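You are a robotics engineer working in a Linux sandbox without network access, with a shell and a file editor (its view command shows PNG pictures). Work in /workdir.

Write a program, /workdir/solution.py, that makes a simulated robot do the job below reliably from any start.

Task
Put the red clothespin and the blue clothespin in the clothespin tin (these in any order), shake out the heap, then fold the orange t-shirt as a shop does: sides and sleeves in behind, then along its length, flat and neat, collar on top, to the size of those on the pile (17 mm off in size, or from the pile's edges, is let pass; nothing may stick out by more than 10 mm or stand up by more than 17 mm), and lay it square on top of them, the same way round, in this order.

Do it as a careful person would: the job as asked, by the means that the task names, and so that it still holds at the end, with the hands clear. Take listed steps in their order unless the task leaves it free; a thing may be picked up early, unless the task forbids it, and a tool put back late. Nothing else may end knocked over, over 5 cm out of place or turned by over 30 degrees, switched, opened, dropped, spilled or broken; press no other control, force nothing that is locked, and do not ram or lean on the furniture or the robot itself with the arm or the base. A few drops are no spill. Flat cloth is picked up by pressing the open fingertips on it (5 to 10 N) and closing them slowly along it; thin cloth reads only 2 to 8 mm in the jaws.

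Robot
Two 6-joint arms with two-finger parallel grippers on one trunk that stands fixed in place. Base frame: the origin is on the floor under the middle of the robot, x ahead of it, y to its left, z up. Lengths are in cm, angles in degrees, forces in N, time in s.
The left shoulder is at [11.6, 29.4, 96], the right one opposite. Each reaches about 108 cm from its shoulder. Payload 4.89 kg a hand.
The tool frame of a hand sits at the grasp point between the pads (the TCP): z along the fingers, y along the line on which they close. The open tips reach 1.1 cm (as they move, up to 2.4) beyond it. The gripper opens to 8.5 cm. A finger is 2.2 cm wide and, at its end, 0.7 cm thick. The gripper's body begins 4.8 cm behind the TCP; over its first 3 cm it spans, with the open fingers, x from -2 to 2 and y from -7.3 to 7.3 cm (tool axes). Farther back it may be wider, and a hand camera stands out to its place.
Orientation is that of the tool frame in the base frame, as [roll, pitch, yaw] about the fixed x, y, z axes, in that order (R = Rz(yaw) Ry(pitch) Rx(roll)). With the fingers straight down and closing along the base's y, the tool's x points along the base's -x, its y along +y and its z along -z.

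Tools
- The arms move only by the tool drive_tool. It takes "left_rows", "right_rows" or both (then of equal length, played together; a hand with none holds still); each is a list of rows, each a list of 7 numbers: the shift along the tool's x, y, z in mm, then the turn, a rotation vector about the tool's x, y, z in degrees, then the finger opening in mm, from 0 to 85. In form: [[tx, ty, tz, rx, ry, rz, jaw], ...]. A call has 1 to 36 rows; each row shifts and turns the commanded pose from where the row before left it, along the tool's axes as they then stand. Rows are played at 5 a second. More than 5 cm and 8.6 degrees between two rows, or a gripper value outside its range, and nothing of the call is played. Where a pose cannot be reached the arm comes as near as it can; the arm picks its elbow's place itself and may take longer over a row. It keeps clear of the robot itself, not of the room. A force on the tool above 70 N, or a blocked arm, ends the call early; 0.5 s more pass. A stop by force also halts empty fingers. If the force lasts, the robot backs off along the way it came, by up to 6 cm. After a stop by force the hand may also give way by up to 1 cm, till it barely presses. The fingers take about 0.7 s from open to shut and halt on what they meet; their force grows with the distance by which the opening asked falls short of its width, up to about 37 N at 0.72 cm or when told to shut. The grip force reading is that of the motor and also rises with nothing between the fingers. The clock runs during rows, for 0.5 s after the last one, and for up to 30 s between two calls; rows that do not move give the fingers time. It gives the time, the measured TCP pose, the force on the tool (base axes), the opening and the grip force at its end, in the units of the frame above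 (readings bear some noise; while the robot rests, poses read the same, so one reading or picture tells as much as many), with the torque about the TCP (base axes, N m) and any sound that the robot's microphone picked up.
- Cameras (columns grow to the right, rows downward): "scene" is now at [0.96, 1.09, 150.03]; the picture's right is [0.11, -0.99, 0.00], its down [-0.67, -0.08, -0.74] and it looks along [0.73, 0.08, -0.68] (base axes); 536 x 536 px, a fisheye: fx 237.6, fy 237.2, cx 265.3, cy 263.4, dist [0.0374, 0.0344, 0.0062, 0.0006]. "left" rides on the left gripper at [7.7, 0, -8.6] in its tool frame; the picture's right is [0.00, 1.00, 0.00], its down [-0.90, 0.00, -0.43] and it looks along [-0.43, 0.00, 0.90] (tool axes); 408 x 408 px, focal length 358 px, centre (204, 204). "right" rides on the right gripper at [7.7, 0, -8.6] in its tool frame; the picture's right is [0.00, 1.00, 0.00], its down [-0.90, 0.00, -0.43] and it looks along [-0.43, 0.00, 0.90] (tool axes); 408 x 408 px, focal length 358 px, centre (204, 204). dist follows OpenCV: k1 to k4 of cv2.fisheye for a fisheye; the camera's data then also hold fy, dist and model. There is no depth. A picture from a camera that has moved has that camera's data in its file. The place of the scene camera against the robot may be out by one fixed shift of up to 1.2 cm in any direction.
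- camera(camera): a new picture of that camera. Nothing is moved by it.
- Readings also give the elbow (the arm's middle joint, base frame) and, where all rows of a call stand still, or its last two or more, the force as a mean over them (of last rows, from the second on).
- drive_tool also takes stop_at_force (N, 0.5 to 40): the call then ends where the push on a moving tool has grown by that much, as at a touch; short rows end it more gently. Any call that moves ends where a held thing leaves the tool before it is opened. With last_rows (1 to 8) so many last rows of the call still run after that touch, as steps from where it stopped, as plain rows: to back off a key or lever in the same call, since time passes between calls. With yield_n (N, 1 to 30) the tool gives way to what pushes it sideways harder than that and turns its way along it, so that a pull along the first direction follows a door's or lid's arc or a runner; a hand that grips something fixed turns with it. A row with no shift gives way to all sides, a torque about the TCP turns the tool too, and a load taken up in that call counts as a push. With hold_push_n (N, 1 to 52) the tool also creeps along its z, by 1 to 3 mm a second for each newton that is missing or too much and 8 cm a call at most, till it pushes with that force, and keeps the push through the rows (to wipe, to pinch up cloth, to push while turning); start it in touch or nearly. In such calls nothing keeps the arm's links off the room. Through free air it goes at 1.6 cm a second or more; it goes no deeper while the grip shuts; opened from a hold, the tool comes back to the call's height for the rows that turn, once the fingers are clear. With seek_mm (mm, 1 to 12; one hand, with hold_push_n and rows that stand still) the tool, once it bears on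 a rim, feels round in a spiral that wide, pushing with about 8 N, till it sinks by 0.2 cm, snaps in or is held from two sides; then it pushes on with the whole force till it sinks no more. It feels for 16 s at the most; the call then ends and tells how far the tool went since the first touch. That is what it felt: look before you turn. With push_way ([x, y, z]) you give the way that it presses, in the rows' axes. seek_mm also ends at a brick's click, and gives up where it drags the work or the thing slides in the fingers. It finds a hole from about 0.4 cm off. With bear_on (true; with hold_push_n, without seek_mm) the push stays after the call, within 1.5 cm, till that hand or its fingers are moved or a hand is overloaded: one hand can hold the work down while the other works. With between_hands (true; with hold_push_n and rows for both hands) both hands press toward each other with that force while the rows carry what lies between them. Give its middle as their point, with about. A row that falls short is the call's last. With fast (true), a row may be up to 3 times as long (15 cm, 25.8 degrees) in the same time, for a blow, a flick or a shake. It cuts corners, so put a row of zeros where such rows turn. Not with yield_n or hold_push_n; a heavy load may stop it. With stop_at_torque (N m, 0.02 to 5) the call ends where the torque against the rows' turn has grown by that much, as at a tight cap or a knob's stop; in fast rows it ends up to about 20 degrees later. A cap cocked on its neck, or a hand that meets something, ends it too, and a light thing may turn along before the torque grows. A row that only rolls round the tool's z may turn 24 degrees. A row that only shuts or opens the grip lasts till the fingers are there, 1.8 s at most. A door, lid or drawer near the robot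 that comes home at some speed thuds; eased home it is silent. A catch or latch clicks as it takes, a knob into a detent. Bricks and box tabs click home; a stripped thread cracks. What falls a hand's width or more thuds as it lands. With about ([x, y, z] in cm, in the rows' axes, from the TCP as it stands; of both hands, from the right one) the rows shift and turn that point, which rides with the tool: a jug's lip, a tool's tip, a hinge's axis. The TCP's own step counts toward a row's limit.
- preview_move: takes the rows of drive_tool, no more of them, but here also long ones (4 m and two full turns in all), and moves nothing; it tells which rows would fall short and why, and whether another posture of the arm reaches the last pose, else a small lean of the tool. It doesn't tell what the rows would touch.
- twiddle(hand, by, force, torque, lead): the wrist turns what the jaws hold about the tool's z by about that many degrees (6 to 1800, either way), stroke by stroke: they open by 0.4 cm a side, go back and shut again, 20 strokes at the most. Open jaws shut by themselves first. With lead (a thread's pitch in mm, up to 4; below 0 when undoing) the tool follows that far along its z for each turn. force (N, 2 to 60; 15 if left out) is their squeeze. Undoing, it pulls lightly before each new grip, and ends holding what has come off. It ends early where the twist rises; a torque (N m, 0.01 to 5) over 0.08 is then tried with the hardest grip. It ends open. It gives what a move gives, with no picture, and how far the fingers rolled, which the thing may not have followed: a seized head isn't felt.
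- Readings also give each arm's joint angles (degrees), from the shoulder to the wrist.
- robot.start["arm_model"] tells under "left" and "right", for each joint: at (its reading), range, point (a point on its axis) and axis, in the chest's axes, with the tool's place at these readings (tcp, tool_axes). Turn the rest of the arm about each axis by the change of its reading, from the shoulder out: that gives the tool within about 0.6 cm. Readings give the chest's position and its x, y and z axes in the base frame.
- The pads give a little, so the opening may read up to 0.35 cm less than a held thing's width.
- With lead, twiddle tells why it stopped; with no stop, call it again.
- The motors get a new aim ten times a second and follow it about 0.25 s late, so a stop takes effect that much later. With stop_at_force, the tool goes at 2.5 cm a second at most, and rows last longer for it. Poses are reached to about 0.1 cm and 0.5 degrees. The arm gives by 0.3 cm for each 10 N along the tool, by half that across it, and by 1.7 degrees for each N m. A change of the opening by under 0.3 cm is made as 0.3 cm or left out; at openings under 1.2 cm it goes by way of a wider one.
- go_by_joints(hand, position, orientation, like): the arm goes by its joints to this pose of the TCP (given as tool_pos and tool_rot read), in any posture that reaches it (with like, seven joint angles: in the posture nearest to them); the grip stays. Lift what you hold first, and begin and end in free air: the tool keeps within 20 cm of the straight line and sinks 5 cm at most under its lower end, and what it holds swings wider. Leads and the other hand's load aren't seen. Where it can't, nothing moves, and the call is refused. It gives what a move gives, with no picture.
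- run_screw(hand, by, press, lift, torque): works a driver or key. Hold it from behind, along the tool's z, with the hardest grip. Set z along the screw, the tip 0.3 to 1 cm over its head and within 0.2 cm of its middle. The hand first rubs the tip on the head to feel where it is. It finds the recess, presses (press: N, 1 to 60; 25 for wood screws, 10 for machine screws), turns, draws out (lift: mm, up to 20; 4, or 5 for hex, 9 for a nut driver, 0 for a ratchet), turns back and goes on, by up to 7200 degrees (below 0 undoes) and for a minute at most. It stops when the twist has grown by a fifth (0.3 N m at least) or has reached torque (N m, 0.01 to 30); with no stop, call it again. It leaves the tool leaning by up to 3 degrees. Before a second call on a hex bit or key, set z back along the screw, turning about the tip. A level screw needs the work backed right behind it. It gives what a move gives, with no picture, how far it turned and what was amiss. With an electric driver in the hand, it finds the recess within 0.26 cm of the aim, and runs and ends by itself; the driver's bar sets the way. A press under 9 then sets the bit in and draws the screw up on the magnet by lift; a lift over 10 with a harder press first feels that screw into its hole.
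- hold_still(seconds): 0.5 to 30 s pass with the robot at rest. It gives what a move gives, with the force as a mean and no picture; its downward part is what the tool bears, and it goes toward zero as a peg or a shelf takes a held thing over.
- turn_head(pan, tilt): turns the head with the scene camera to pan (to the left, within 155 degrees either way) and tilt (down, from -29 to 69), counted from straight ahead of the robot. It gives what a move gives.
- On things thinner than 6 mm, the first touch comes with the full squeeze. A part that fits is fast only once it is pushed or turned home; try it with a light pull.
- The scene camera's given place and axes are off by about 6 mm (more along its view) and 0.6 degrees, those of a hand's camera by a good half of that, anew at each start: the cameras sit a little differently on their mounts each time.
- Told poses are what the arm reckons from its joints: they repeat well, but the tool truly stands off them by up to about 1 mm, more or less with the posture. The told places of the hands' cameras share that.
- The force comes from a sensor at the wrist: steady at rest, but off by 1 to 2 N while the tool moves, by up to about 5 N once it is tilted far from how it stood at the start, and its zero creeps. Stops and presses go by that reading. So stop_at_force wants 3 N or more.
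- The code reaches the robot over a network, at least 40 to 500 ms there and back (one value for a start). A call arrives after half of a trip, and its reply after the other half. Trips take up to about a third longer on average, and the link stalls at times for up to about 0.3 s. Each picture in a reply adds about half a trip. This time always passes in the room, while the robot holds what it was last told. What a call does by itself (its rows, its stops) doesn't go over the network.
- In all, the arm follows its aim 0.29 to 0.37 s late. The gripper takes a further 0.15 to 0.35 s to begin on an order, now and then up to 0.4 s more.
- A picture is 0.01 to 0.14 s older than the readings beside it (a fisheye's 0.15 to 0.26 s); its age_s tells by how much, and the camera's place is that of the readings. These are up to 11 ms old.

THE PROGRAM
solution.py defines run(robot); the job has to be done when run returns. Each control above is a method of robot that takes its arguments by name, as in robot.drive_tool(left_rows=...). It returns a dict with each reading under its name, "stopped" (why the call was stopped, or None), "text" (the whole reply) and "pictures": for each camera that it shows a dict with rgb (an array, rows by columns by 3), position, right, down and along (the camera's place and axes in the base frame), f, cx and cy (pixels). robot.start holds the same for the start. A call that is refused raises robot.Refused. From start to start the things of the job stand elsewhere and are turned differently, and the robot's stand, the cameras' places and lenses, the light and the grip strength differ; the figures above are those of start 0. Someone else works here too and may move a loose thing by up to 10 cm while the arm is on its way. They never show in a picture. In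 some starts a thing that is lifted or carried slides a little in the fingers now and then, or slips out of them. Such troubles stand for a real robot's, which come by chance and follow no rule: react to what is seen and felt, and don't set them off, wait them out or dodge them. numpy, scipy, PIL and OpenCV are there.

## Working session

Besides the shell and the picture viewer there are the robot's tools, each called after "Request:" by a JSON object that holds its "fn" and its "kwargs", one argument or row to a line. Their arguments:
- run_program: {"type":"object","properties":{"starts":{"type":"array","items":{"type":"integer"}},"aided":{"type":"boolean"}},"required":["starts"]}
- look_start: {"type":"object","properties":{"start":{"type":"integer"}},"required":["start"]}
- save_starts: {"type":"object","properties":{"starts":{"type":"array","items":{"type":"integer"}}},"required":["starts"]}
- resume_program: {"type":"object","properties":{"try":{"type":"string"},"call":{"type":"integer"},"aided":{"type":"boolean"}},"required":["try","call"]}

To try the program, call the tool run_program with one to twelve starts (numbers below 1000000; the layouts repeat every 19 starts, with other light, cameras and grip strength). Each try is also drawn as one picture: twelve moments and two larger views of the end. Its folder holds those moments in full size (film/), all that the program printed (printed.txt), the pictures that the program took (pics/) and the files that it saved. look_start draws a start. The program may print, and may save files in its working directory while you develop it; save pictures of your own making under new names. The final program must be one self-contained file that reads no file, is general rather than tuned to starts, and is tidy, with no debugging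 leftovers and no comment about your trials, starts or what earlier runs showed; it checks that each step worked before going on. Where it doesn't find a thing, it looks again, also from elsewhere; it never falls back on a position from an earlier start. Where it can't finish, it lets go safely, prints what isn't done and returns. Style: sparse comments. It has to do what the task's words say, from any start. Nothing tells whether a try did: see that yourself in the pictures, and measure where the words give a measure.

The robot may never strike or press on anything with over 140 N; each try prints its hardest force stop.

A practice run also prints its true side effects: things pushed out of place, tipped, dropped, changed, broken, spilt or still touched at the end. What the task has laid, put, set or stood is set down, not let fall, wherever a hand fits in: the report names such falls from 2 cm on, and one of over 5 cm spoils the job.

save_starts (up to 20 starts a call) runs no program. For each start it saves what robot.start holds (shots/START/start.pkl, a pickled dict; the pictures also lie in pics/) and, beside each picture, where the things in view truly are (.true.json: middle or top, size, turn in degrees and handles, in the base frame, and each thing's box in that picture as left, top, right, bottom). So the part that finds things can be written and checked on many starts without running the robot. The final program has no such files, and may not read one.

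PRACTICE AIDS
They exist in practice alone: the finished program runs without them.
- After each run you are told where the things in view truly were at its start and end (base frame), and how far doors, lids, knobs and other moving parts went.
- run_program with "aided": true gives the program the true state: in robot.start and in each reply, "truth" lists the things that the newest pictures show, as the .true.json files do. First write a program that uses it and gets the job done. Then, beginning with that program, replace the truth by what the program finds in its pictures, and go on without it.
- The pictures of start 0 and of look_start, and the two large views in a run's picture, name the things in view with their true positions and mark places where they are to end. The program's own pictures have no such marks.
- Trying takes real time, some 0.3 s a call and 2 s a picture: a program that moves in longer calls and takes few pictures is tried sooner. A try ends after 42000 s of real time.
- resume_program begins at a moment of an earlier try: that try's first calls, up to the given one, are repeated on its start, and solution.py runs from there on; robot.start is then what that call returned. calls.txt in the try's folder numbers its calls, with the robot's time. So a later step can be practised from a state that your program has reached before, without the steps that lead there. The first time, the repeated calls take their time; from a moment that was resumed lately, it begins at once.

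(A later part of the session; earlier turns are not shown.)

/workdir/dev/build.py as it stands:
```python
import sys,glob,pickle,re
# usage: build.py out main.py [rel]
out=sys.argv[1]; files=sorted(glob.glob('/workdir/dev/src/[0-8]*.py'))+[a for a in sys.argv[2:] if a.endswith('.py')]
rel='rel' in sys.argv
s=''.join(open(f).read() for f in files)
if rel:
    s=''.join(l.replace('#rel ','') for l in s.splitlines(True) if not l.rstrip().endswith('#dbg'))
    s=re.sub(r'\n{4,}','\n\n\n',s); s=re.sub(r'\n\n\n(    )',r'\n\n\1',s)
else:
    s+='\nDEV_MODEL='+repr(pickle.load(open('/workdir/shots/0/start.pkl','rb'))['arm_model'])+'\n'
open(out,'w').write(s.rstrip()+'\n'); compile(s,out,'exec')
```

```bash
cd /workdir; cat dev/src/50_fold.py; cat dev/src/05_calib.py dev/src/10_pins.py
```

```text
STRIP_X = 83.0
FOLD_OPENING = 22.0
SIZE_LIMIT = 1.4
BITE = 2.7


def fold_over(hands, grips, shifts, crease, inward, level, loop):
    """Pinches an edge with both hands, draws it out by the shifts and lays it over the crease.

    The fingers let go at the height `level`; `loop` is the length that the bend takes up.
    """
    for poses in itertools.islice(hands.pinch_plans(grips), 0, 120, 8):
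        wishes, pinched = {}, {}
        for hand, (tip, rot) in poses.items():
            follow = V.get("fold_opening", FOLD_OPENING) / 20 * rot[:, 1] * np.clip(2 * rot[:2, 1] @ inward, -1, 1)
            start = grips[hand][0] + follow[:2] + shifts[hand]
            reach = (crease - start) @ inward - loop / 2
            arc = [way(angle) for angle in (0, 50, 90, 130, 180)]
            shares = [(1 - cos) / 2 for cos, _ in arc]
            heights = [max(1 + share * (level - 1), min(0.7 * reach, 9) * sin) for share, (_, sin) in zip(shares, arc)]
            places = [tip + follow + UP] + [above(start + 2 * share * reach * inward, z) for share, z in zip(shares, heights)]
            places += [places[-1] + np.r_[run * inward, rise] for run, rise in ((3, 0.3), (3.5, 5))]
            leans = [lean_of(rot) + share * (-V.get("fold_lean", 35) * inward - lean_of(rot)) for share in [0, *shares, 1, 1]]
            wishes[hand] = [(place, yaw_of(rot), lean) for place, lean in zip(places, leans)]
            pinched[hand] = (tip + follow, rot)
        routes = hands.plan_route(pinched, wishes)
        if routes:
            break
    else:
        raise Trouble("the fold is out of reach")
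    print("FOLD", {h: [(p.round(1).tolist(), lean_of(r).round().tolist(), round(yaw_of(r))) for p, r in routes[h]] for h in HANDS})  #dbg
    hands.pinch(poses, V.get("fold_opening", FOLD_OPENING), inward)
    for deeper in (0.4, 0.8):
        missed = {h: (tip + deeper * np.r_[inward, 0], rot) for h, (tip, rot) in poses.items() if not hands.holds(h)}
        if missed:
            hands.pinch(missed, FOLD_OPENING + 6, inward)
    if not all(hands.holds(h) for h in HANDS):
        hands.let_go(HANDS, smooth=False)
        raise Trouble("the cloth is not in the fingers")
    hands.carry({h: routes[h][:-2] for h in HANDS}, step=3)
    hands.look("left"); hands.look("right")  #dbg
    hands.move({h: [(hands.tip(h) + np.r_[run * inward, 0], None, 18) for run in (0.1, 0.2, 0.6)] + routes[h][-2:] for h in HANDS}, step=2.5)


def corner_near(sight, pose, corner, outward):
    """Where the cloth has the pattern's corner, in the pose's axes."""
    edge = local(sight.edge, pose)
    return edge[np.argmin(np.linalg.norm(edge - corner - 5 * unit(outward), axis=1))]


def fold_side(hands, sight, pose, side, strip, width, drag=0.0):
    """Folds one side in, with its sleeve, along the edge of the strip that is to be left."""
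    inward, grips, shifts = -side * square_to(way(strip[2])), {}, {}
    depth = V.get("fold_inset", 1.4)
    for hand, corner, outward, within in (("left", CUFF, (0.1, 1), (-0.3, -depth - 0.7)), ("right", HEM, (-1, 1), (1.5, -depth))):
        found = corner_near(sight, pose, on_side(corner, side), on_side(outward, side))
        due = placed(on_side(corner, side), pose)
        short = (due - placed(found, pose)) * (due[0] > TABLE[0] + 0.5)
        grips[hand] = (inset(sight, placed(found + on_side(within, side), pose), depth), heading(inward), -90 * SIDE[hand])
        shifts[hand] = short * np.clip(np.linalg.norm(short) - 0.8, 0, 1) - drag * inward
        print("   corner", hand, found.round(1))  #dbg
    show(hands, sight, pose, grips.values(), "fold %d" % side)  #dbg
    fold_over(hands, grips, shifts, placed((20, side * width / 2), strip), inward, 2.0 + 0.2 * side, 0.8)


def along_edge(sight, pose, side, offset):
    """The pose moved so that a folded side runs `offset` from its middle."""
    slope, across = side_line(sight.edge, pose, side, 4, 37)
    pose = np.r_[placed((0, across), pose), pose[2] + np.degrees(np.arctan(slope))]
    return np.r_[placed((0, -side * offset), pose), pose[2]]


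def fold_sides(hands, sight, pose, width):
    """Folds both sides in; gives the heading of the strip that is left."""
    drag = max(STRIP_X - placed((25, 0), pose)[0], 0)
    strip = np.r_[placed((0, -drag), pose), pose[2]]
    fold_side(hands, sight, pose, -1, strip, width, drag)
    sight = hands.survey((80, 10))
    pose = sight.refined(strip)
    strip = along_edge(sight, pose, -1, width / 2)
    off = local(placed([(0, 0), (COLLAR[0], 0)], strip), pose)[:, 1]
    print("FAR EDGE off", off.round(1).tolist(), pose.round(1))  #dbg
    if np.abs(off).max() > V.get("limit", 2.5):
        raise Trouble("the first side lies askew")
    fold_side(hands, sight, pose, 1, strip, width)
    return strip[2]


def fold_length(hands, angle, length, width):
    """Lays the hem over onto the shoulders; gives the pose of the packet (middle of the fold, heading to the collar)."""
    sight = hands.survey((80, 10), 38, 0.5)
    strip, long, wide = squared(sight.edge, angle)
    print("STRIP", strip.round(1), long, wide, [np.round(side_line(sight.edge, strip, s, 4, 37), 3) for s in (1, -1)])  #dbg
    if abs(wide - width) > V.get("limit", SIZE_LIMIT + 0.8):
        raise Trouble("the sides are not folded to size")
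    strip[:2] = placed((long - COLLAR[0], 0), strip)
    grips, shifts = {}, {}
    for hand, side in zip(HANDS, (-1, 1)):
        found = corner_near(sight, strip, (0, side * wide / 2), (-1, side))
        xy = inset(sight, placed(found + (1.5, -1.5 * side), strip), V.get("fold_inset", 1.4))
        grips[hand] = (xy, strip[2] - side * V.get("hem_closing", 40), -45 * side)
        shifts[hand] = -max(found[0] - 0.6, 0) * way(strip[2])
    show(hands, sight, strip, grips.values(), "length")  #dbg
    fold_over(hands, grips, shifts, placed((COLLAR[0] - length, 0), strip), way(strip[2]), 3.0, 1.6)
    sight = hands.survey((80, 20), 34, 0.7)
    packet, long, wide = squared(sight.edge, strip[2])
    show(hands, sight, None, (), "packet %.1f x %.1f" % (long, wide))  #dbg
    if max(abs(long - length), abs(wide - width)) > V.get("limit", SIZE_LIMIT + 0.5):
        raise Trouble("the t-shirt is not folded to size")
    return sight, packet, long, wide


def see_pile(hands):
    """The pose, length and width of the pile's top shirt, from right above it."""
    pose, length, _ = search(hands, find_pile, "pile", ["right"])
    for _ in range(3):
        middle = placed((length / 2, 0), pose)
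        found = find_pile(look_down(hands, middle))
        if found is None:
            break
        pose, length, width = found
        if np.linalg.norm(placed((length / 2, 0), pose) - middle) < 3 and 14 < width < length < 30:
            print("PILE", pose, length, width)  #dbg
            return found
    raise Trouble("the pile is not where it seemed")


def look_down(hands, xy, aside=0.0):
    """A picture from the right hand's camera over a place on the pile."""
    tip = above(xy + (0, aside), 33) + [min(82 - xy[0], 1), 0, 0]
    tip, rot = next(hands.leans("right", tip, 0, np.array([-20.0, 0])))[1]
    hands.travel({"right": (tip, rot, 85)})
    return hands.look("right")


def take_packet(hands, poses, ahead, opening):
    """Closes both hands on the packet's fold: the outer finger slides in along the table."""
    hands.hover(poses, opening)
    hands.move({h: [(tip + z * UP,) for z in (4.2, 2, 0.8, 0.3)] for h, (tip, _) in poses.items()})
    hands.stroke({h: hands.pressed(h, 6) for h in poses}, opening * np.array([1, 0.85, 0.7, 0.55, 0.4, 0, 0, 0]), V.get("anchor", 1) * ahead)
    hands.look("left"); hands.look("right")  #dbg


def laying_wishes(packet, laid, long, half, slant):
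    """Places, yaws and leans for carrying the packet to where it is to lie, and for unrolling it there.

    A slant of the way in which it unrolls keeps the left hand within its reach.
    """
    onward, wishes = way(laid[2] + slant), {}
    far_end = (placed([(long, 6), (long - 2, half + 1.5)], laid) @ onward).max()
    ends = {h: placed((BITE, SIDE[h] * half), laid) for h in HANDS}
    hangs = {h: far_end - ends[h] @ onward for h in HANDS}
    over = {h: ends[h] + (hangs[h] + V.get("drag", 1.0)) * onward for h in HANDS}
    line = over["left"] - over["right"]
    for hand in HANDS:
        side, hang = SIDE[hand], hangs[hand]
        first, last = packet[2] - 90 + side * V.get("diagonal", 15), laid[2] + 90 - side * 15
        wishes[hand] = [(above(placed((BITE + 1, -side * half), packet), 3), first, 15 * way(packet[2]))]
        for share in (0, 0.35, 0.7, 1):
            middle = (1 - share) * placed((long / 2, 0), packet) + share * (over["left"] + over["right"]) / 2
            apart = way((1 - share) * (packet[2] - 90) + share * heading(line)) * ((1 - share) * half + share * np.linalg.norm(line) / 2)
            height = (1 - share) * hangs["left"] + share * hang + (PILE_HEIGHT + 1.5) * min(3 * share, 1)
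            wishes[hand].append((above(middle + side * apart, height), first + share * (last - first), 35 * share * way(laid[2] - side * 25)))
        for share in (0.25, 0.55, 0.85, 1):
            free = max(hang - share * max(hangs.values()), 0)
            xy = ends[hand] + (free + V.get("drag", 1.0) * (share < 1)) * onward
            wishes[hand].append((above(xy, PILE_HEIGHT + max(free, 1.5)), last, (35 + 20 * share) * way(laid[2] - side * 15)))
        back = -way(laid[2] - side * 15)
        wishes[hand] += [(above(ends[hand] + run * back, PILE_HEIGHT + rise), last, -55 * back) for run, rise in ((4.5, 2), (7, 7))]
    return wishes


def lay_on_pile(hands, packet, long, wide, laid):
    """Lets the packet hang from its fold, and draws it onto the pile collar first, so that it turns face up."""
    half, opening, ahead = wide / 2 - 2.0, V.get("take", 36), way(packet[2])
    for slant in range(V.get("slant", 0), 46, 5):
        wishes = laying_wishes(packet, laid, long, half, slant)
        if max(np.linalg.norm(place[:2] - hands.arms["left"].foot) for place, _, _ in wishes["left"]) > 109.5:
            continue
        places = {h: above(placed((opening / 20 - 0.7, -SIDE[h] * half), packet)) for h in HANDS}
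        poses = hands.plan_pair({h: (places[h], wishes[h][0][1], V.get("take_lean", 15) * ahead) for h in HANDS})
        routes = poses and hands.plan_route(poses, wishes)
        if routes:
            break
    else:
        raise Trouble("the pile is out of reach")
    print("LAY slant", slant, {h: [(p.round(1).tolist(), lean_of(r).round().tolist(), round(yaw_of(r))) for p, r in [poses[h]] + routes[h]] for h in HANDS})  #dbg
    poses = {h: (tip + heel(rot) + abs(rot[2, 1]) * (opening / 20 + 0.7) * UP, rot) for h, (tip, rot) in poses.items()}
    take_packet(hands, poses, ahead, opening)
    if not all(hands.holds(h) for h in HANDS):
        hands.let_go(HANDS, smooth=False)
        raise Trouble("the folded t-shirt is not in the fingers")
    hands.carry({h: routes[h][:5] for h in HANDS}, step=4)
    hands.look("scene")  #dbg
    hands.carry({h: routes[h][5:-2] for h in HANDS}, step=2.5)
    hands.look("left"); hands.look("right")  #dbg
    hands.move({h: [(hands.tip(h) + rise * UP, None, 10 * hands.width(h) + 16) for rise in (0.1, 0.2, 0.3)] + routes[h][-2:] for h in HANDS}, step=2)


def unrolling_wishes(packet, laid, held, half, early):
    """Places, yaws and leans for carrying the packet by its shoulders and unrolling it where it is to lie.

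    The left hand, whose reach ends over the pile, is done `early` before its corner is down.
    """
    wishes, onward = {}, way(laid[2])
    aslant = way(laid[2] - V.get("aslant", 20) * min(early / 4, 1))
    ends = {h: placed((held, SIDE[h] * half), laid) for h in HANDS}
    for hand in HANDS:
        side = SIDE[hand]
        first, last = packet[2] - 90, laid[2] + 90 + side * V.get("diagonal", 15)
        wishes[hand] = [(above(placed((held - 1, -side * half), packet), 3.5), first, 20 * side * square_to(way(packet[2])))]
        for share in (0, 0.35, 0.7, 1):
            middle = (1 - share) * placed((held / 3, 0), packet) + share * placed((V.get("touch", 0.0), 0), laid)
            apart = side * way((1 - share) * (packet[2] - 90) + share * (laid[2] + 90))
            height = held + (PILE_HEIGHT + 2) * min(3 * share, 1)
            wishes[hand].append((above(middle + half * apart, height), first + share * (last - first), -20 * apart))
        wishes[hand].append((above(placed((5, side * half), laid), PILE_HEIGHT + held - 3), last, -20 * apart))
        free = early + (ends[hand] - ends["left"]) @ aslant
        stop = above(ends[hand] - free * aslant, PILE_HEIGHT + 2.5 + 0.95 * free)
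        wishes[hand].append((stop, last, -20 * apart - 10 * onward))
        if hand == "left" and early:
            wishes[hand] += [(stop + back * np.array([-0.65, 0.6, 0.5]), last, 55 * way(-42)) for back in (5, 7, 8, 9)]
        else:
            path = [stop] + [above(ends[hand] + run * aslant, PILE_HEIGHT + z) for run, z in ((0, 2.5), (3.5, 2.8), (5, 7))]
            wishes[hand] += [(place, last, -20 * apart - lean * onward) for place, lean in zip(path, (10, 25, 25, 25))]
    return wishes


def lay_by_shoulders(hands, sight, packet, long, wide, laid):
    """Takes the packet by shoulders and hem together, sets its fold down on the pile and lays it over, face up."""
    opening, ahead = V.get("take", 38), way(packet[2])
    edges = [np.polyval(side_line(sight.edge, packet, side, long / 3, long - 3), long - 4) for side in (1, -1)]
    packet = np.r_[placed((0, np.mean(edges)), packet), packet[2]]
    half, held = (edges[0] - edges[1]) / 2 - 1.7, long - V.get("outer", 1.0) - opening / 10
    places = {h: above(placed((held + opening / 20, -SIDE[h] * half), packet)) for h in HANDS}
    poses = hands.plan_pair({h: (places[h], packet[2] - 90, -V.get("take_lean", 8) * ahead + lean * square_to(ahead)) for h, lean in zip(HANDS, (10, -42))})
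    for early in range(V.get("early", 0), 13):
        wishes = unrolling_wishes(packet, laid, held, half - 0.2, early)
        if max(np.linalg.norm(place[:2] - hands.arms["left"].foot) for place, _, _ in wishes["left"]) < 109:
            routes = poses and hands.plan_route(poses, wishes)
            if routes:
                break
    else:
        raise Trouble("the pile is out of reach")
    print("LAY early", early, {h: [(p.round(1).tolist(), lean_of(r).round().tolist(), round(yaw_of(r))) for p, r in [poses[h]] + routes[h]] for h in HANDS})  #dbg
    poses = {h: (tip + (heel(rot)[2] + abs(rot[2, 1]) * (opening / 20 + 0.7)) * UP, rot) for h, (tip, rot) in poses.items()}
    take_packet(hands, poses, -ahead, opening)
    if not all(hands.holds(h) for h in HANDS):
        hands.let_go(HANDS, smooth=False)
        raise Trouble("the folded t-shirt is not in the fingers")
    hands.carry({h: routes[h][:5] for h in HANDS}, step=4)
    hands.look("scene")  #dbg
    hands.carry({h: routes[h][5:7] for h in HANDS}, step=2.5)
    jaws = {h: 10 * hands.width(h) + 16 for h in HANDS}
    opened = {h: [(routes[h][k][0] + rise * UP, None, jaws[h]) for rise in (0.1, 0.2, 0.3)] for h, k in zip(HANDS, (6 if early else 8, 8))}
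    if early:
        hands.move({"left": opened["left"] + routes["left"][7:9], "right": [()] * 3 + routes["right"][7:9] + opened["right"] + routes["right"][9:]}, step=2.5)
    else:
        hands.move({h: routes[h][8:9] + opened[h] + routes[h][9:] for h in HANDS}, step=2.5)


def check_stack(hands, pile, length, width):
    """How far each edge of the t-shirt lies from the pile's: at the fold, the collar and both sides."""
    middle = placed((length / 2, 0), pile)
    sight = Sight([look_down(hands, middle, aside) for aside in (4, -4)], PILE_HEIGHT + 0.6)
    laid, long, wide = squared(sight.edge, pile[2])
    corners = local(placed([(u * long, v * wide / 2) for u in (0, 1) for v in (1, -1)], laid), pile)
    misses = corners - [(u * length, v * width / 2) for u in (0, 1) for v in (1, -1)]
    show(hands, sight, None, (), "stack %.1f x %.1f" % (long, wide)); print("MISSES", misses.round(1).tolist())  #dbg
    return laid, long, np.abs(misses).max()


def table_matches(first, second):
    """Pixels of the same spots of the table's grain in two pictures."""
    grid = Grid(cell=0.1)
    maps, bare = [], np.ones(grid.shape, bool)
    for picture in (first, second):
        rgb, seen = grid.view(picture)
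        red, blue, _ = tints(cv2.blur(rgb, (5, 5)))
        if not seen.any():
            return np.zeros((2, 0, 2))
        bare &= seen & morph(np.hypot(red - np.median(red[seen]), blue - np.median(blue[seen])) < 0.1, cv2.MORPH_CLOSE, 4)
        logs = np.log(rgb.mean(-1) + 4)
        maps.append(cv2.GaussianBlur(logs, (0, 0), 1.2) - cv2.GaussianBlur(logs, (0, 0), 6))
    half, search = 20, 18
    usable = ndimage.minimum_filter(bare, 2 * half + 17, mode="constant")
    spots = []
    for r, c in np.argwhere(usable[::15, ::15]) * 15:
        far = half + search
        window = maps[1][max(r - far, 0):r + far + 1, max(c - far, 0):c + far + 1]
        if window.shape != (2 * far + 1,) * 2:
            continue
        score = cv2.matchTemplate(window, maps[0][r - half:r + half + 1, c - half:c + half + 1], cv2.TM_CCOEFF_NORMED)
        i, j = np.unravel_index(score.argmax(), score.shape)
        if score[i, j] > 0.7 and 0 < i < 2 * search and 0 < j < 2 * search:
            fine = [(a - b) / (2 * (a + b - 2 * top) - 1e-9) for a, top, b in (score[i - 1:i + 2, j], score[i, j - 1:j + 2])]
            moved = np.array([r + i - search, c + j - search]) + fine
            spots.append((first.project(above(grid.place((r, c)))), second.project(above(grid.place(moved)))))
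    return np.array(spots).reshape(-1, 2, 2).swapaxes(0, 1)


def mount_error(pictures):
    """How a hand camera sits on its mount, from pictures of the table taken at several poses."""
    pairs = [(a, b, *table_matches(a, b)) for a, b in itertools.combinations(pictures, 2)]
    usual = np.array([0.35, 0.35, 0.5, 0.006, 0.006, 0.006])

    def misses(error):
        apart = [remounted(a, error).on_plane(here) - remounted(b, error).on_plane(there) for a, b, here, there in pairs]
        return np.r_[np.vstack(apart).ravel() / 0.04, error / usual]

    fit = optimize.least_squares(misses, np.zeros(6), x_scale=usual, loss="soft_l1")
    print("calib", [len(p[2]) for p in pairs], (fit.x / usual).round(2), np.median(np.abs(fit.fun)) * 0.04)  #dbg
    return fit.x


def calibrate(rig):
    pictures = {h: [] for h in HANDS}
    for x, height, yaw in ((72, 26, 0), (68, 14, -75), (68, 14, 75), (68, 7, 0)):
        rig.travel({h: (above((x, 8 + 20 * SIDE[h]), height), fingers_down(yaw), 85) for h in HANDS})
        for hand in HANDS:
            pictures[hand].append(rig.look(hand))
    rig.mount = {h: mount_error(pictures[h]) for h in HANDS}


PINS = ("blue", "red")
PIN_HEIGHT = 1.5
TIN_RADIUS, TIN_HEIGHT, TIN_FLOOR = 5.5, 5.0, 0.4


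def find_pin(picture, colour, height=0.0):
    """Middle and heading of the clothespin, or None."""
    grid = Grid(cell=0.1 if picture.place[2] < TABLE_Z + 30 else 0.15)
    rgb, seen = grid.view(picture, height + 0.6 * PIN_HEIGHT)
    red, blue, _ = tints(cv2.GaussianBlur(rgb, (0, 0), 1))
    mask = (red > 0.45) & (blue > -0.12 - 0.3 * red) if colour == "red" else (blue > 0.2) & (red < -0.2)
    rim = morph(~seen, cv2.MORPH_DILATE, 2)
    for blob in blobs(morph(mask & seen, cv2.MORPH_CLOSE, 0.5 / grid.cell), 5 / grid.cell ** 2):
        middle, sides, angle = cv2.minAreaRect(grid.xy[blob].astype(np.float32))
        if 5.5 < max(sides) < 9.5 and min(sides) < 3.6 and not (blob & rim).any():
            spread = np.cov(grid.xy[blob].T)
            along = np.linalg.eigh(spread)[1][:, 1]
            mean = grid.xy[blob].mean(0)
            return mean + along * ((middle - mean) @ along), heading(along)
    return None


def find_tin(picture):
    """Middle of the tin, from the fit of its outline, or None."""
    grid = Grid(cell=0.4)
    red, blue, light = tints(cv2.GaussianBlur(picture.rgb.astype(np.float32), (0, 0), 1))
    ground, seen = grid.view(picture)
    ground_red = tints(ground)[0][seen]
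    if ground_red.size < 200:
        return None
    green = np.percentile(ground_red, 20)
    grey = (red > green + 0.16) & (red < green + 0.45) & (blue > -0.5) & (blue < 0.15)
    bare = (red < green + 0.16) & (blue < 0.1)
    vote = (grey.astype(np.float32) - bare) * picture.clear
    ring = np.array([way(a) for a in range(0, 360, 10)])

    def outline(middle, radius):
        points = [above(middle + radius * r, z) for r in ring for z in (0.3, TIN_HEIGHT)]
        hull = cv2.convexHull(np.round(picture.project(points) * 8).astype(np.int32))
        return cv2.fillConvexPoly(np.zeros_like(picture.clear), hull, 1, shift=3) > 0

    def score(middle):
        inside = outline(middle, TIN_RADIUS)
        return vote[inside].sum() - 0.5 * vote[outline(middle, TIN_RADIUS + 0.6) & ~inside].sum()

    u, v = np.moveaxis(picture.project(np.dstack([grid.xy, np.full(grid.shape, TABLE_Z + TIN_HEIGHT)])).astype(np.float32), -1, 0)
    level = cv2.remap(vote, u, v, cv2.INTER_LINEAR)
    outer = disc(1.45 * TIN_RADIUS / grid.cell).astype(np.float32)
    inner = disc(TIN_RADIUS / grid.cell).astype(np.float32)
    inner = np.pad(inner, (len(outer) - len(inner)) // 2)
    match = cv2.filter2D(level, -1, inner / inner.sum() - (outer - inner) / (outer - inner).sum(), borderType=cv2.BORDER_REPLICATE)
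    if match.max() < 0.6:
        return None
    middle = grid.place(np.unravel_index(match.argmax(), match.shape))
    for stride in (1.0, 1.0, 0.5, 0.5, 0.25, 0.12):
        middle = max((middle + stride * np.array([i, j]) for i in (0, -1, 1) for j in (0, -1, 1)), key=score)
    inside = outline(middle, TIN_RADIUS) & (picture.clear > 0)
    return middle if bare[inside].mean() < 0.12 else None




def search(rig, finder, name, hands=HANDS):
    """Looks over the table from one place after another until the finder sees its thing."""
    for hand in hands:
        for x, y, height in ((68, 38, 26), (80, 42, 28), (66, 22, 26), (62, 50, 24), (82, 20, 30)):
            rig.travel({hand: (above((x, y * SIDE[hand]), height), fingers_down(), 85)})
            found = finder(rig.look(hand))
            if found is not None:
                return found
    raise Trouble(f"the {name} is not in view")


def look_into_tin(rig):
    """The tin's middle and the clothespins that lie in it, seen from close above."""
    for _ in range(3):
        tin = search(rig, find_tin, "clothespin tin")
        hand = "left" if tin[1] > 0 else "right"
        rig.travel({hand: (above(tin, 17), fingers_down(-90 * SIDE[hand]), 85)})
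        picture = rig.look(hand)
        tin = find_tin(picture)
        if tin is not None:
            pins = {colour: find_pin(picture, colour, TIN_FLOOR) for colour in PINS}
            return tin, {colour: pin[0] for colour, pin in pins.items() if pin and np.linalg.norm(pin[0] - tin) < TIN_RADIUS - 1}
    raise Trouble("the clothespin tin is not where it seemed")


def pick_pin(rig, hand, colour):
    """Takes the clothespin by its sides; tells whether it is in the fingers."""
    pin, around = search(rig, lambda picture: find_pin(picture, colour), colour + " clothespin"), -90 * SIDE[hand]
    for _ in range(3):
        xy, rot = pin[0], fingers_down(around + wrap(pin[1] - around, 180))
        rig.travel({hand: (above(xy, 9), rot, 32)})
        pin = find_pin(rig.look(hand), colour)
        if pin is None:
            return False
        if np.linalg.norm(pin[0] - xy) < 1.5:
            break
    xy, rot = pin[0], fingers_down(attitude(rot)[2] + wrap(pin[1] - attitude(rot)[2], 180))
    rig.go(hand, above(xy, 5.5), rot)
    if not rig.go(hand, above(xy, 0.35), step=0.5, stop_at_force=8):
        rig.set_jaws([hand], [0, 0])
    rig.go(hand, above(xy, TIN_HEIGHT + 2.5))
    return rig.holds(hand)


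def drop_pin(rig, hand, tin, others):
    """Sets the held clothespin down on the tin's floor, beside what lies there."""
    rot = fingers_down(-90 * SIDE[hand])
    beside = np.array([-1.25 if others and np.mean(others, 0)[0] > tin[0] else 1.25, 0])
    rig.go(hand, above(tin + beside, 13), rot)
    for height in (13, 24):
        rig.go(hand, above(tin + beside, height))
        seen = find_tin(rig.look(hand))
        if seen is not None:
            tin = seen
            break
    rig.move({hand: [(above(tin + beside, 9),), (above(tin + beside, TIN_HEIGHT + 1),)]})
    if rig.holds(hand):
        rig.go(hand, above(tin + beside, TIN_FLOOR + 0.4), step=0.4, stop_at_force=4)
        rig.set_jaws([hand], [10 * rig.width(hand) + 10])
    rig.go(hand, above(rig.tip(hand), 10), step=2.5)


def stow_pins(rig):
    for _ in range(9):
        tin, inside = look_into_tin(rig)
        print("TIN", tin, inside)  #dbg
        missing = [colour for colour in PINS if colour not in inside]
        if not missing:
            return
        hand = "left" if tin[1] > 0 else "right"
        if pick_pin(rig, hand, missing[0]):
            drop_pin(rig, hand, tin, list(inside.values()))
    raise Trouble(f"the {missing[0]} clothespin is not in the tin")
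```

```bash
cd /workdir; cat dev/sim.py; cat dev/cloth.py; for i in 3 4 5 6; do echo "--- x$i"; cat /tmp/x$i.py; done; ls runs; nproc; free -g
```

```text
# sim.py exp.py state seeds...   runs experiment(robot,k) in the stand-in on two cores
import sys,os,time,glob,shutil,traceback
os.environ['OMP_NUM_THREADS']=os.environ['OPENBLAS_NUM_THREADS']='1'
sys.path.insert(0,'/workdir/dev'); os.system('python3 /workdir/dev/build.py /workdir/dev/sol.py')
from world import *
from multiprocessing import Pool
src=open('/workdir/dev/sol.py').read()+open(sys.argv[1]).read(); open('/tmp/simsrc.py','w').write(src); OUTD=os.environ.get('OUT','/tmp/m')
def one(k):
    G={}; exec(compile(src,'/tmp/simsrc.py','exec'),G); d=OUTD+'/start%d'%k; shutil.rmtree(d,ignore_errors=True); os.makedirs(d); os.chdir(d); sys.stdout=open('log.txt','w',buffering=1); t=time.time()
    w=World(k,**eval('dict(%s)'%sys.argv[2])); w.film=bool(os.environ.get('FILM'))
    try: r=G['experiment'](w,k)
    except Exception as e: traceback.print_exc(file=sys.stdout); r='EXC '+repr(e)+' @'+'>'.join(f.name for f in traceback.extract_tb(e.__traceback__)[2:])
    np.save('end.npy',w.c.pos); cv2.imwrite('end.png',w.view(eye=w.c.pos.mean(0)+[-22,-10,42],at=w.c.pos.mean(0),size=400,f=1.0)[...,::-1])
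    if w.film and w.frames:
        F=w.frames[::max(1,-(-len(w.frames)//48))]; ims=[cv2.putText(w.view(P,a,size=240,**eval(os.environ.get("VIEW","{}"))),'%.1f'%t,(3,12),0,.4,(255,255,0)) for t,P,a in F]; ims+=[ims[0]*0]*(-len(ims)%8)
        cv2.imwrite('film.png',np.vstack([np.hstack(ims[i:i+8]) for i in range(0,len(ims),8)])[...,::-1])
    print(k,'t%.0f busy%.0f real%.0f grips%d'%(w.t,w.busy,time.time()-t,w.grips),r,str(w.notes)[:300],file=sys.stderr)
with Pool(2) as p: p.map(one,[int(a) for a in sys.argv[3:]],1)
import numpy as np,cv2
from scipy.spatial import Delaunay
from jit import jit
HALF=[(0,0),(16,0),(16,24.8),(19.2,22.5),(25.7,30.4),(20.5,34.8),(14.7,38.4),(7.2,42.0),(6.0,43.4),(3.5,42.3),(0,41.9)]
OUT=np.array(HALF[1:]+[(-x,y) for x,y in HALF[-2:0:-1]],float)
EZ=(0.,0.,1.,0.); ZERO=(0.,0.,0.,0.)
def mesh(h=1.4):
    B=[]
    for a,b in zip(OUT,np.roll(OUT,-1,0)):
        n=max(1,round(np.linalg.norm(b-a)/h)); B+=[a+(b-a)*i/n for i in range(n)]
    C=OUT.astype(np.float32); rng=np.random.default_rng(0)
    I=[(x+(j%2)*h/2,y) for j,y in enumerate(np.arange(0,45,h*.866)) for x in np.arange(-28,28,h)]
    I=[p+rng.normal(0,.1,2) for p in np.array(I) if cv2.pointPolygonTest(C,tuple(p),True)>.65*h]
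    P=np.array(B+I); T=Delaunay(P).simplices
    cr=lambda a,b:a[...,0]*b[...,1]-a[...,1]*b[...,0]
    T=np.array([t for t in T if cv2.pointPolygonTest(C,tuple(P[t].mean(0)),True)>.05])
    flip=cr(P[T[:,1]]-P[T[:,0]],P[T[:,2]]-P[T[:,0]])<0; T[flip]=T[flip][:,::-1]
    ed={}
    for t in T:
        for k in range(3): ed.setdefault(tuple(sorted((t[k],t[(k+1)%3]))),[]).append(t[(k+2)%3])
    E=np.array(list(ed)); E=E[rng.permutation(len(E))]; Q=np.array([[*e,*o] for e,o in ed.items() if len(o)==2]); Q=Q[rng.permutation(len(Q))]
    bd=np.array([len(ed[tuple(e)])==1 for e in E])
    cot=lambda a,b:(a*b).sum(1)/np.abs(cr(a,b))
    x0,x1,x2,x3=[P[Q[:,i]] for i in range(4)]; e0=x1-x0
    c1,c2,c3,c4=cot(e0,x2-x0),cot(e0,x3-x0),cot(-e0,x2-x1),cot(-e0,x3-x1)
    K=np.stack([c3+c4,c1+c2,-c1-c3,-c2-c4],1)/np.sqrt((np.abs(cr(e0,x2-x0))+np.abs(cr(e0,x3-x0)))/2)[:,None]
    return P,T,E,bd,Q,K,cv2.contourArea(C)/len(P)
@jit
def broad(x,n,T,nt,E,ne,bd,uv,head,nxt,C,cap,reach):
    for i in range(32768): head[i]=-1
    for i in range(n):
        p=x[i]*0.5
        k=(int(X(p))&31)+32*(int(Y(p))&31)+1024*(int(Z(p))&31)
        nxt[i]=head[k]
        head[k]=i
    m=0
    for t in range(nt):
        a=x[T[3*t]]
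        b=x[T[3*t+1]]
        c=x[T[3*t+2]]
        lo=(min(a,min(b,c))-reach)*0.5
        hi=(max(a,max(b,c))+reach)*0.5
        g=(a+b+c)*0.33333
        r=sqrt(max(dot(a-g,a-g),max(dot(b-g,b-g),dot(c-g,c-g))))+reach*0.6
        u=(uv[T[3*t]]+uv[T[3*t+1]]+uv[T[3*t+2]])*0.33333
        nr=cross(b-a,c-a)
        nr=nr/sqrt(dot(nr,nr)+1e-9)
        for ix in range(int(X(lo)),int(X(hi))+1):
            for iy in range(int(Y(lo)),int(Y(hi))+1):
                for iz in range(int(Z(lo)),int(Z(hi))+1):
                    i=head[(ix&31)+32*(iy&31)+1024*(iz&31)]
                    while i>=0:
                        d=x[i]-g
                        if dot(d,d)<r*r and abs(dot(d,nr))<reach and dot(uv[i]-u,uv[i]-u)>3.3 and m<cap:
                            C[5*m]=i
                            C[5*m+1]=T[3*t]
                            C[5*m+2]=T[3*t+1]
                            C[5*m+3]=T[3*t+2]
                            C[5*m+4]=0
                            m+=1
                        i=nxt[i]
    for e in range(ne):
        if bd[e]==1:
            g=(x[E[2*e]]+x[E[2*e+1]])
            u=(uv[E[2*e]]+uv[E[2*e+1]])
            for f in range(ne):
                d=x[E[2*f]]+x[E[2*f+1]]-g
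                if dot(d,d)<6.0:
                    d=uv[E[2*f]]+uv[E[2*f+1]]-u
                    if dot(d,d)>18.0 and m<cap:
                        C[5*m]=E[2*e]
                        C[5*m+1]=E[2*e+1]
                        C[5*m+2]=E[2*f]
                        C[5*m+3]=E[2*f+1]
                        C[5*m+4]=1
                        m+=1
    return m
@jit
def narrow(x,C,m,A,Wt,N,lim):
    k=0
    for j in range(m):
        p=x[C[5*j]]
        a=x[C[5*j+1]]
        b=x[C[5*j+2]]
        c=x[C[5*j+3]]
        if C[5*j+4]==0:
            e=b-a
            f=c-a
            d=p-a
        else:
            e=p-a
            f=c-b
            d=p-b
        ee=dot(e,e)
        ef=dot(e,f)
        ff=dot(f,f)
        de=dot(d,e)
        df=dot(d,f)
        q=1.0/(ee*ff-ef*ef+1e-6)
        s=(ff*de-ef*df)*q
        t=(ee*df-ef*de)*q
        if s<-0.12 or t<-0.12 or s>1.1 or t>1.1: continue
        s=max(s,0.0)
        t=max(t,0.0)
        if C[5*j+4]==0:
            if s+t>1.12: continue
            q=1.0/max(s+t,1.0)
            s=s*q
            t=t*q
            w=vec(1.0,s+t-1.0,-s)
        else:
            w=vec(1.0-s,s,t-1.0)
        d=d-e*s-f*t
        q=sqrt(dot(d,d)+1e-12)
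        if q<lim:
            A[k]=5*j
            Wt[k]=w
            N[k]=d/q
            k+=1
    return k
@jit
def sub(x,xp,v,w,n,E,L,ne,Q,K,KS,nq,C,A,Wt,N,m,box,nb,steps,g,damp,th,mu,mut,ks):
    for it in range(steps):
        for i in range(n):
            xp[i]=x[i]
            if w[i]>0.0: v[i]=v[i]*damp-EZ*g
            x[i]+=v[i]
        for e in range(nq):
            i=Q[4*e]
            j=Q[4*e+1]
            k=Q[4*e+2]
            l=Q[4*e+3]
            c=K[e]
            d=((x[i]+v[i]*30.0)*X(c)+(x[j]+v[j]*30.0)*Y(c)+(x[k]+v[k]*30.0)*Z(c)+(x[l]+v[l]*30.0)*W(c))*KS[e]
            x[i]-=d*X(c)*w[i]
            x[j]-=d*Y(c)*w[j]
            x[k]-=d*Z(c)*w[k]
            x[l]-=d*W(c)*w[l]
        for e in range(ne):
            i=E[2*e]
            j=E[2*e+1]
            a=x[i]
            b=x[j]
            d=a-b
            q=1.0-L[e]/sqrt(dot(d,d)+1e-9)
            d=d*(max(q*ks,q*0.012)+min(q+0.2,0.0)*0.2)*0.5
            x[i]=a-d*w[i]
            x[j]=b+d*w[j]
        for e in range(m):
            o=A[e]
            i=C[o]
            j=C[o+1]
            k=C[o+2]
            l=C[o+3]
            c=Wt[e]
            c3=0.0-X(c)-Y(c)-Z(c)
            d=x[i]*X(c)+x[j]*Y(c)+x[k]*Z(c)+x[l]*c3
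            nr=N[e]
            pen=min(th-dot(d,nr),0.03)
            if pen>0.0:
                d=d-(xp[i]*X(c)+xp[j]*Y(c)+xp[k]*Z(c)+xp[l]*c3)
                d=d-nr*dot(d,nr)
                d=(nr*pen-d*min(1.0,mu*pen/sqrt(dot(d,d)+1e-16)))/(X(c*c)*w[i]+Y(c*c)*w[j]+Z(c*c)*w[k]+c3*c3*w[l]+0.2)
                x[i]+=d*X(c)*w[i]
                x[j]+=d*Y(c)*w[j]
                x[k]+=d*Z(c)*w[k]
                x[l]+=d*c3*w[l]
        for k in range(nb):
            c=box[4*k]
            ex=box[4*k+1]
            ey=box[4*k+2]
            hs=box[4*k+3]
            for i in range(n):
                d=x[i]-c
                if Z(d)<0.0 and w[i]>0.0:
                    a=dot(d,ex)
                    b=dot(d,ey)
                    nr=ex*(a-max(min(a,X(hs)),-X(hs)))+ey*(b-max(min(b,Y(hs)),-Y(hs)))+EZ*max(Z(d)+Z(hs),0.0)
                    q=sqrt(dot(nr,nr)+1e-12)
                    pen=Z(hs)-q
                    if pen>0.0:
                        nr=nr/q
                        d=x[i]-xp[i]
                        d=d-nr*dot(d,nr)
                        x[i]+=nr*pen-d*min(1.0,mut*pen/sqrt(dot(d,d)+1e-16))
        for i in range(n): v[i]=x[i]-xp[i]
    return 0
f4=lambda a:np.ascontiguousarray(np.pad(np.asarray(a,np.float32),((0,0),(0,4-np.shape(a)[1]))))
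i4=lambda a:np.ascontiguousarray(a,np.int32)
O=np.array([80.,5,74])
class Cloth:
    dt=1/1600
    def __init__(s,bend=1.5,mu=.5,mut=.8):
        s.uv,T,E,bd,Q,K,area=mesh(); s.T,s.E,s.bd,s.Q,s.K=i4(T),i4(E),i4(bd),i4(Q),f4(K); s.n=len(s.uv)
        s.uv4=f4(s.uv); s.x=f4(s.uv); s.xp=s.x.copy(); s.v=0*s.x; s.w=np.ones(s.n,np.float32)
        s.L=np.linalg.norm(s.uv[E[:,0]]-s.uv[E[:,1]],axis=1).astype(np.float32)
        k=981*bend**3*s.dt**2/area; s.KS=(k/(1+k*31*(K**2).sum(1))).astype(np.float32)
        s.cap=60000; s.head=np.zeros(32768,np.int32); s.nxt=np.zeros(s.n,np.int32); s.C=np.zeros(5*s.cap,np.int32); s.A=np.zeros(s.cap,np.int32); s.Wt=np.zeros((s.cap,4),np.float32); s.N=s.Wt.copy()
        s.mu,s.mut,s.th=mu,mut,.3; s.boxes([])
    def boxes(s,extra):
        B=[]
        for c,yaw,hx,hy,r in [((93,0,74),0,35,60,1.5)]+extra:
            a=np.radians(yaw); B+=[np.array(c)+[0,0,.15]-O,(np.cos(a),np.sin(a),0),(-np.sin(a),np.cos(a),0),(hx-r+.3,hy-r+.3,r)]
        s.box=f4(B)
    @property
    def pos(s): return s.x[:,:3]+O
    def set(s,P): s.x[:,:3]=P-O; s.v[:]=0
    def step(s,idx=(),target=None):
        """0.01 s; held vertices go to target"""
        s.w[:]=1
        if len(idx): s.w[idx]=0; s.v[idx,:3]=(target-O-s.x[idx,:3])/16
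        m=broad(s.x,s.n,s.T,len(s.T),s.E,len(s.E),s.bd,s.uv4,s.head,s.nxt,s.C,s.cap,.85)
        for _ in range(8):
            k=narrow(s.x,s.C,m,s.A,s.Wt,s.N,s.th+.12)
            sub(s.x,s.xp,s.v,s.w,s.n,s.E,s.L,len(s.E),s.Q,s.K,s.KS,len(s.Q),s.C,s.A,s.Wt,s.N,k,s.box,len(s.box)//4,2,981*s.dt**2,1-3.*s.dt,s.th,s.mu,s.mut,.9)
if __name__=='__main__':
    import time
    c=Cloth(); print(c.n,len(c.E)); c.set(np.c_[c.uv[:,1]+60,c.uv[:,0],np.full(c.n,74.3)])
    i=np.where(np.linalg.norm(c.uv-(15,1),axis=1)<2)[0]; p=c.pos[i]; t=time.time()
    for k in range(400): c.step(i,p+np.array([10,0,60])*min(1,k/300))
    print(time.time()-t,c.pos.min(0),c.pos.max(0)); t=time.time()
    for k in range(300): c.step(i,p+np.array([10,0,60-k/300*55]))
    for k in range(100): c.step()
    print(time.time()-t,c.pos.min(0),c.pos.max(0),np.abs(c.v).max()/c.dt)
--- x3
def flatness(c):
    P=c.pos; m=(np.abs(c.uv[:,0])<16.1); A=c.uv[m][:,::-1]; B=P[m,:2]; a,b=A.mean(0),B.mean(0); U,_,W=np.linalg.svd((A-a).T@(B-b)); e=np.linalg.norm((c.uv[:,::-1]-a)@U@W+b-P[:,:2],axis=1)
    far=(~m)&(P[:,0]>80)
    return 'rms %.2f max %.1f farsleeve %.1f'%(np.sqrt((e[m]**2).mean()),e[m].max(),e[far].max())
def experiment(robot,k):
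    h=Hands(robot); V['rounds']=3; s,p=shake_out(h); show(h,s,p,(),'ready'); return flatness(robot.c)
--- x4
def experiment(robot,k):
    h=Hands(robot)
    uv=robot.c.uv; r=np.random.default_rng(k); pose=FLAT+r.uniform(-1,1,3)*[1,1,4]
    P=placed(np.c_[uv[:,1],uv[:,0]],pose); robot.c.set(np.c_[P,np.full(len(P),74.2)]); robot.awake=60; robot.hold_still(2)
    pile,length,width=see_pile(h); print(robot.pile)
    s=h.survey(); p=s.fits()[0][1]; print(lies_ready(s,p,1),pose)
    a=fold_sides(h,s,p,18.3)
    packet,long,wide=fold_length(h,a,22.3,18.3)
    robot.frames.clear(); t=time.time()
    lay_on_pile(h,packet,long,wide,np.r_[placed(((length-long)/2,0),pile),pile[2]])
    return check_stack(h,pile,length,width)[2]
--- x5
def experiment(robot,k):
    import os
    h=Hands(robot); V.update(eval(os.environ.get('VV','{}')))
    f='/tmp/packet%d.npy'%k
    pile,length,width=see_pile(h); print(robot.pile)
    if not os.path.exists(f):
        uv=robot.c.uv; r=np.random.default_rng(k); pose=FLAT+r.uniform(-1,1,3)*[1,1,4]
        P=placed(np.c_[uv[:,1],uv[:,0]],pose); robot.c.set(np.c_[P,np.full(len(P),74.2)]); robot.awake=60; robot.hold_still(2)
        s=h.survey(); p=s.fits()[0][1]
        a=fold_sides(h,s,p,18.3)
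        sight,packet,long,wide=fold_length(h,a,22.6,18.3); np.save(f,robot.c.pos)
    else:
        robot.c.set(np.load(f)); sight=h.survey((80,20),34,.7); packet,long,wide=squared(sight.edge,90); print('packet',long,wide)
    robot.frames.clear(); t=time.time()
    lay_by_shoulders(h,sight,packet,long,wide,np.r_[placed(((length-long)/2,0),pile),pile[2]])
    return check_stack(h,pile,length,width)[2]
--- x6
def truesize(robot,angle,origin=(0,0)):
    L=local(robot.c.pos[:,:2],np.r_[origin,angle]); u0=L[:,0].min()
    W=[tuple(np.round([L[m,1].min(),L[m,1].max()],1).tolist()) for a in (0,5,10,15) for m in [(L[:,0]>u0+a)&(L[:,0]<u0+a+5)]]
    return 'u %.1f..%.1f'%(u0,L[:,0].max()),W,'top %.1f'%(robot.c.pos[:,2].max())
def experiment(robot,k):
    import os
    h=Hands(robot); V.update(eval(os.environ.get('VV','{}')))
    pile,length,width=see_pile(h)
    robot.c.set(np.load('/tmp/packet%d.npy'%k)); robot.awake=40; sight=h.survey((80,20),34,.7); packet,long,wide=squared(sight.edge,90)
    a=truesize(robot,packet[2],placed((long/2,0),packet))
    robot.frames.clear(); laid=np.r_[placed(((length-long)/2,0),pile),pile[2]]
    if V.get('collar'): lay_by_shoulders(h,sight,packet,long,wide,laid)
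    else: lay_on_pile(h,packet,long,wide,laid)
    check_stack(h,pile,length,width)
    return '\n  %s\n  %s'%(a,truesize(robot,robot.pile[1]+90,robot.pile[0]))
002_start2
003_start0
004_start0
004_start1
004_start10
004_start11
004_start2
004_start3
004_start4
004_start5
004_start6
004_start7
004_start8
004_start9
005_start0
005_start1
005_start10
005_start11
005_start2
005_start3
005_start4
005_start5
005_start6
005_start7
005_start8
005_start9
2
               total        used        free      shared  buff/cache   available
Mem:               3           0           3           0           0           3
Swap:              0           0           0
```

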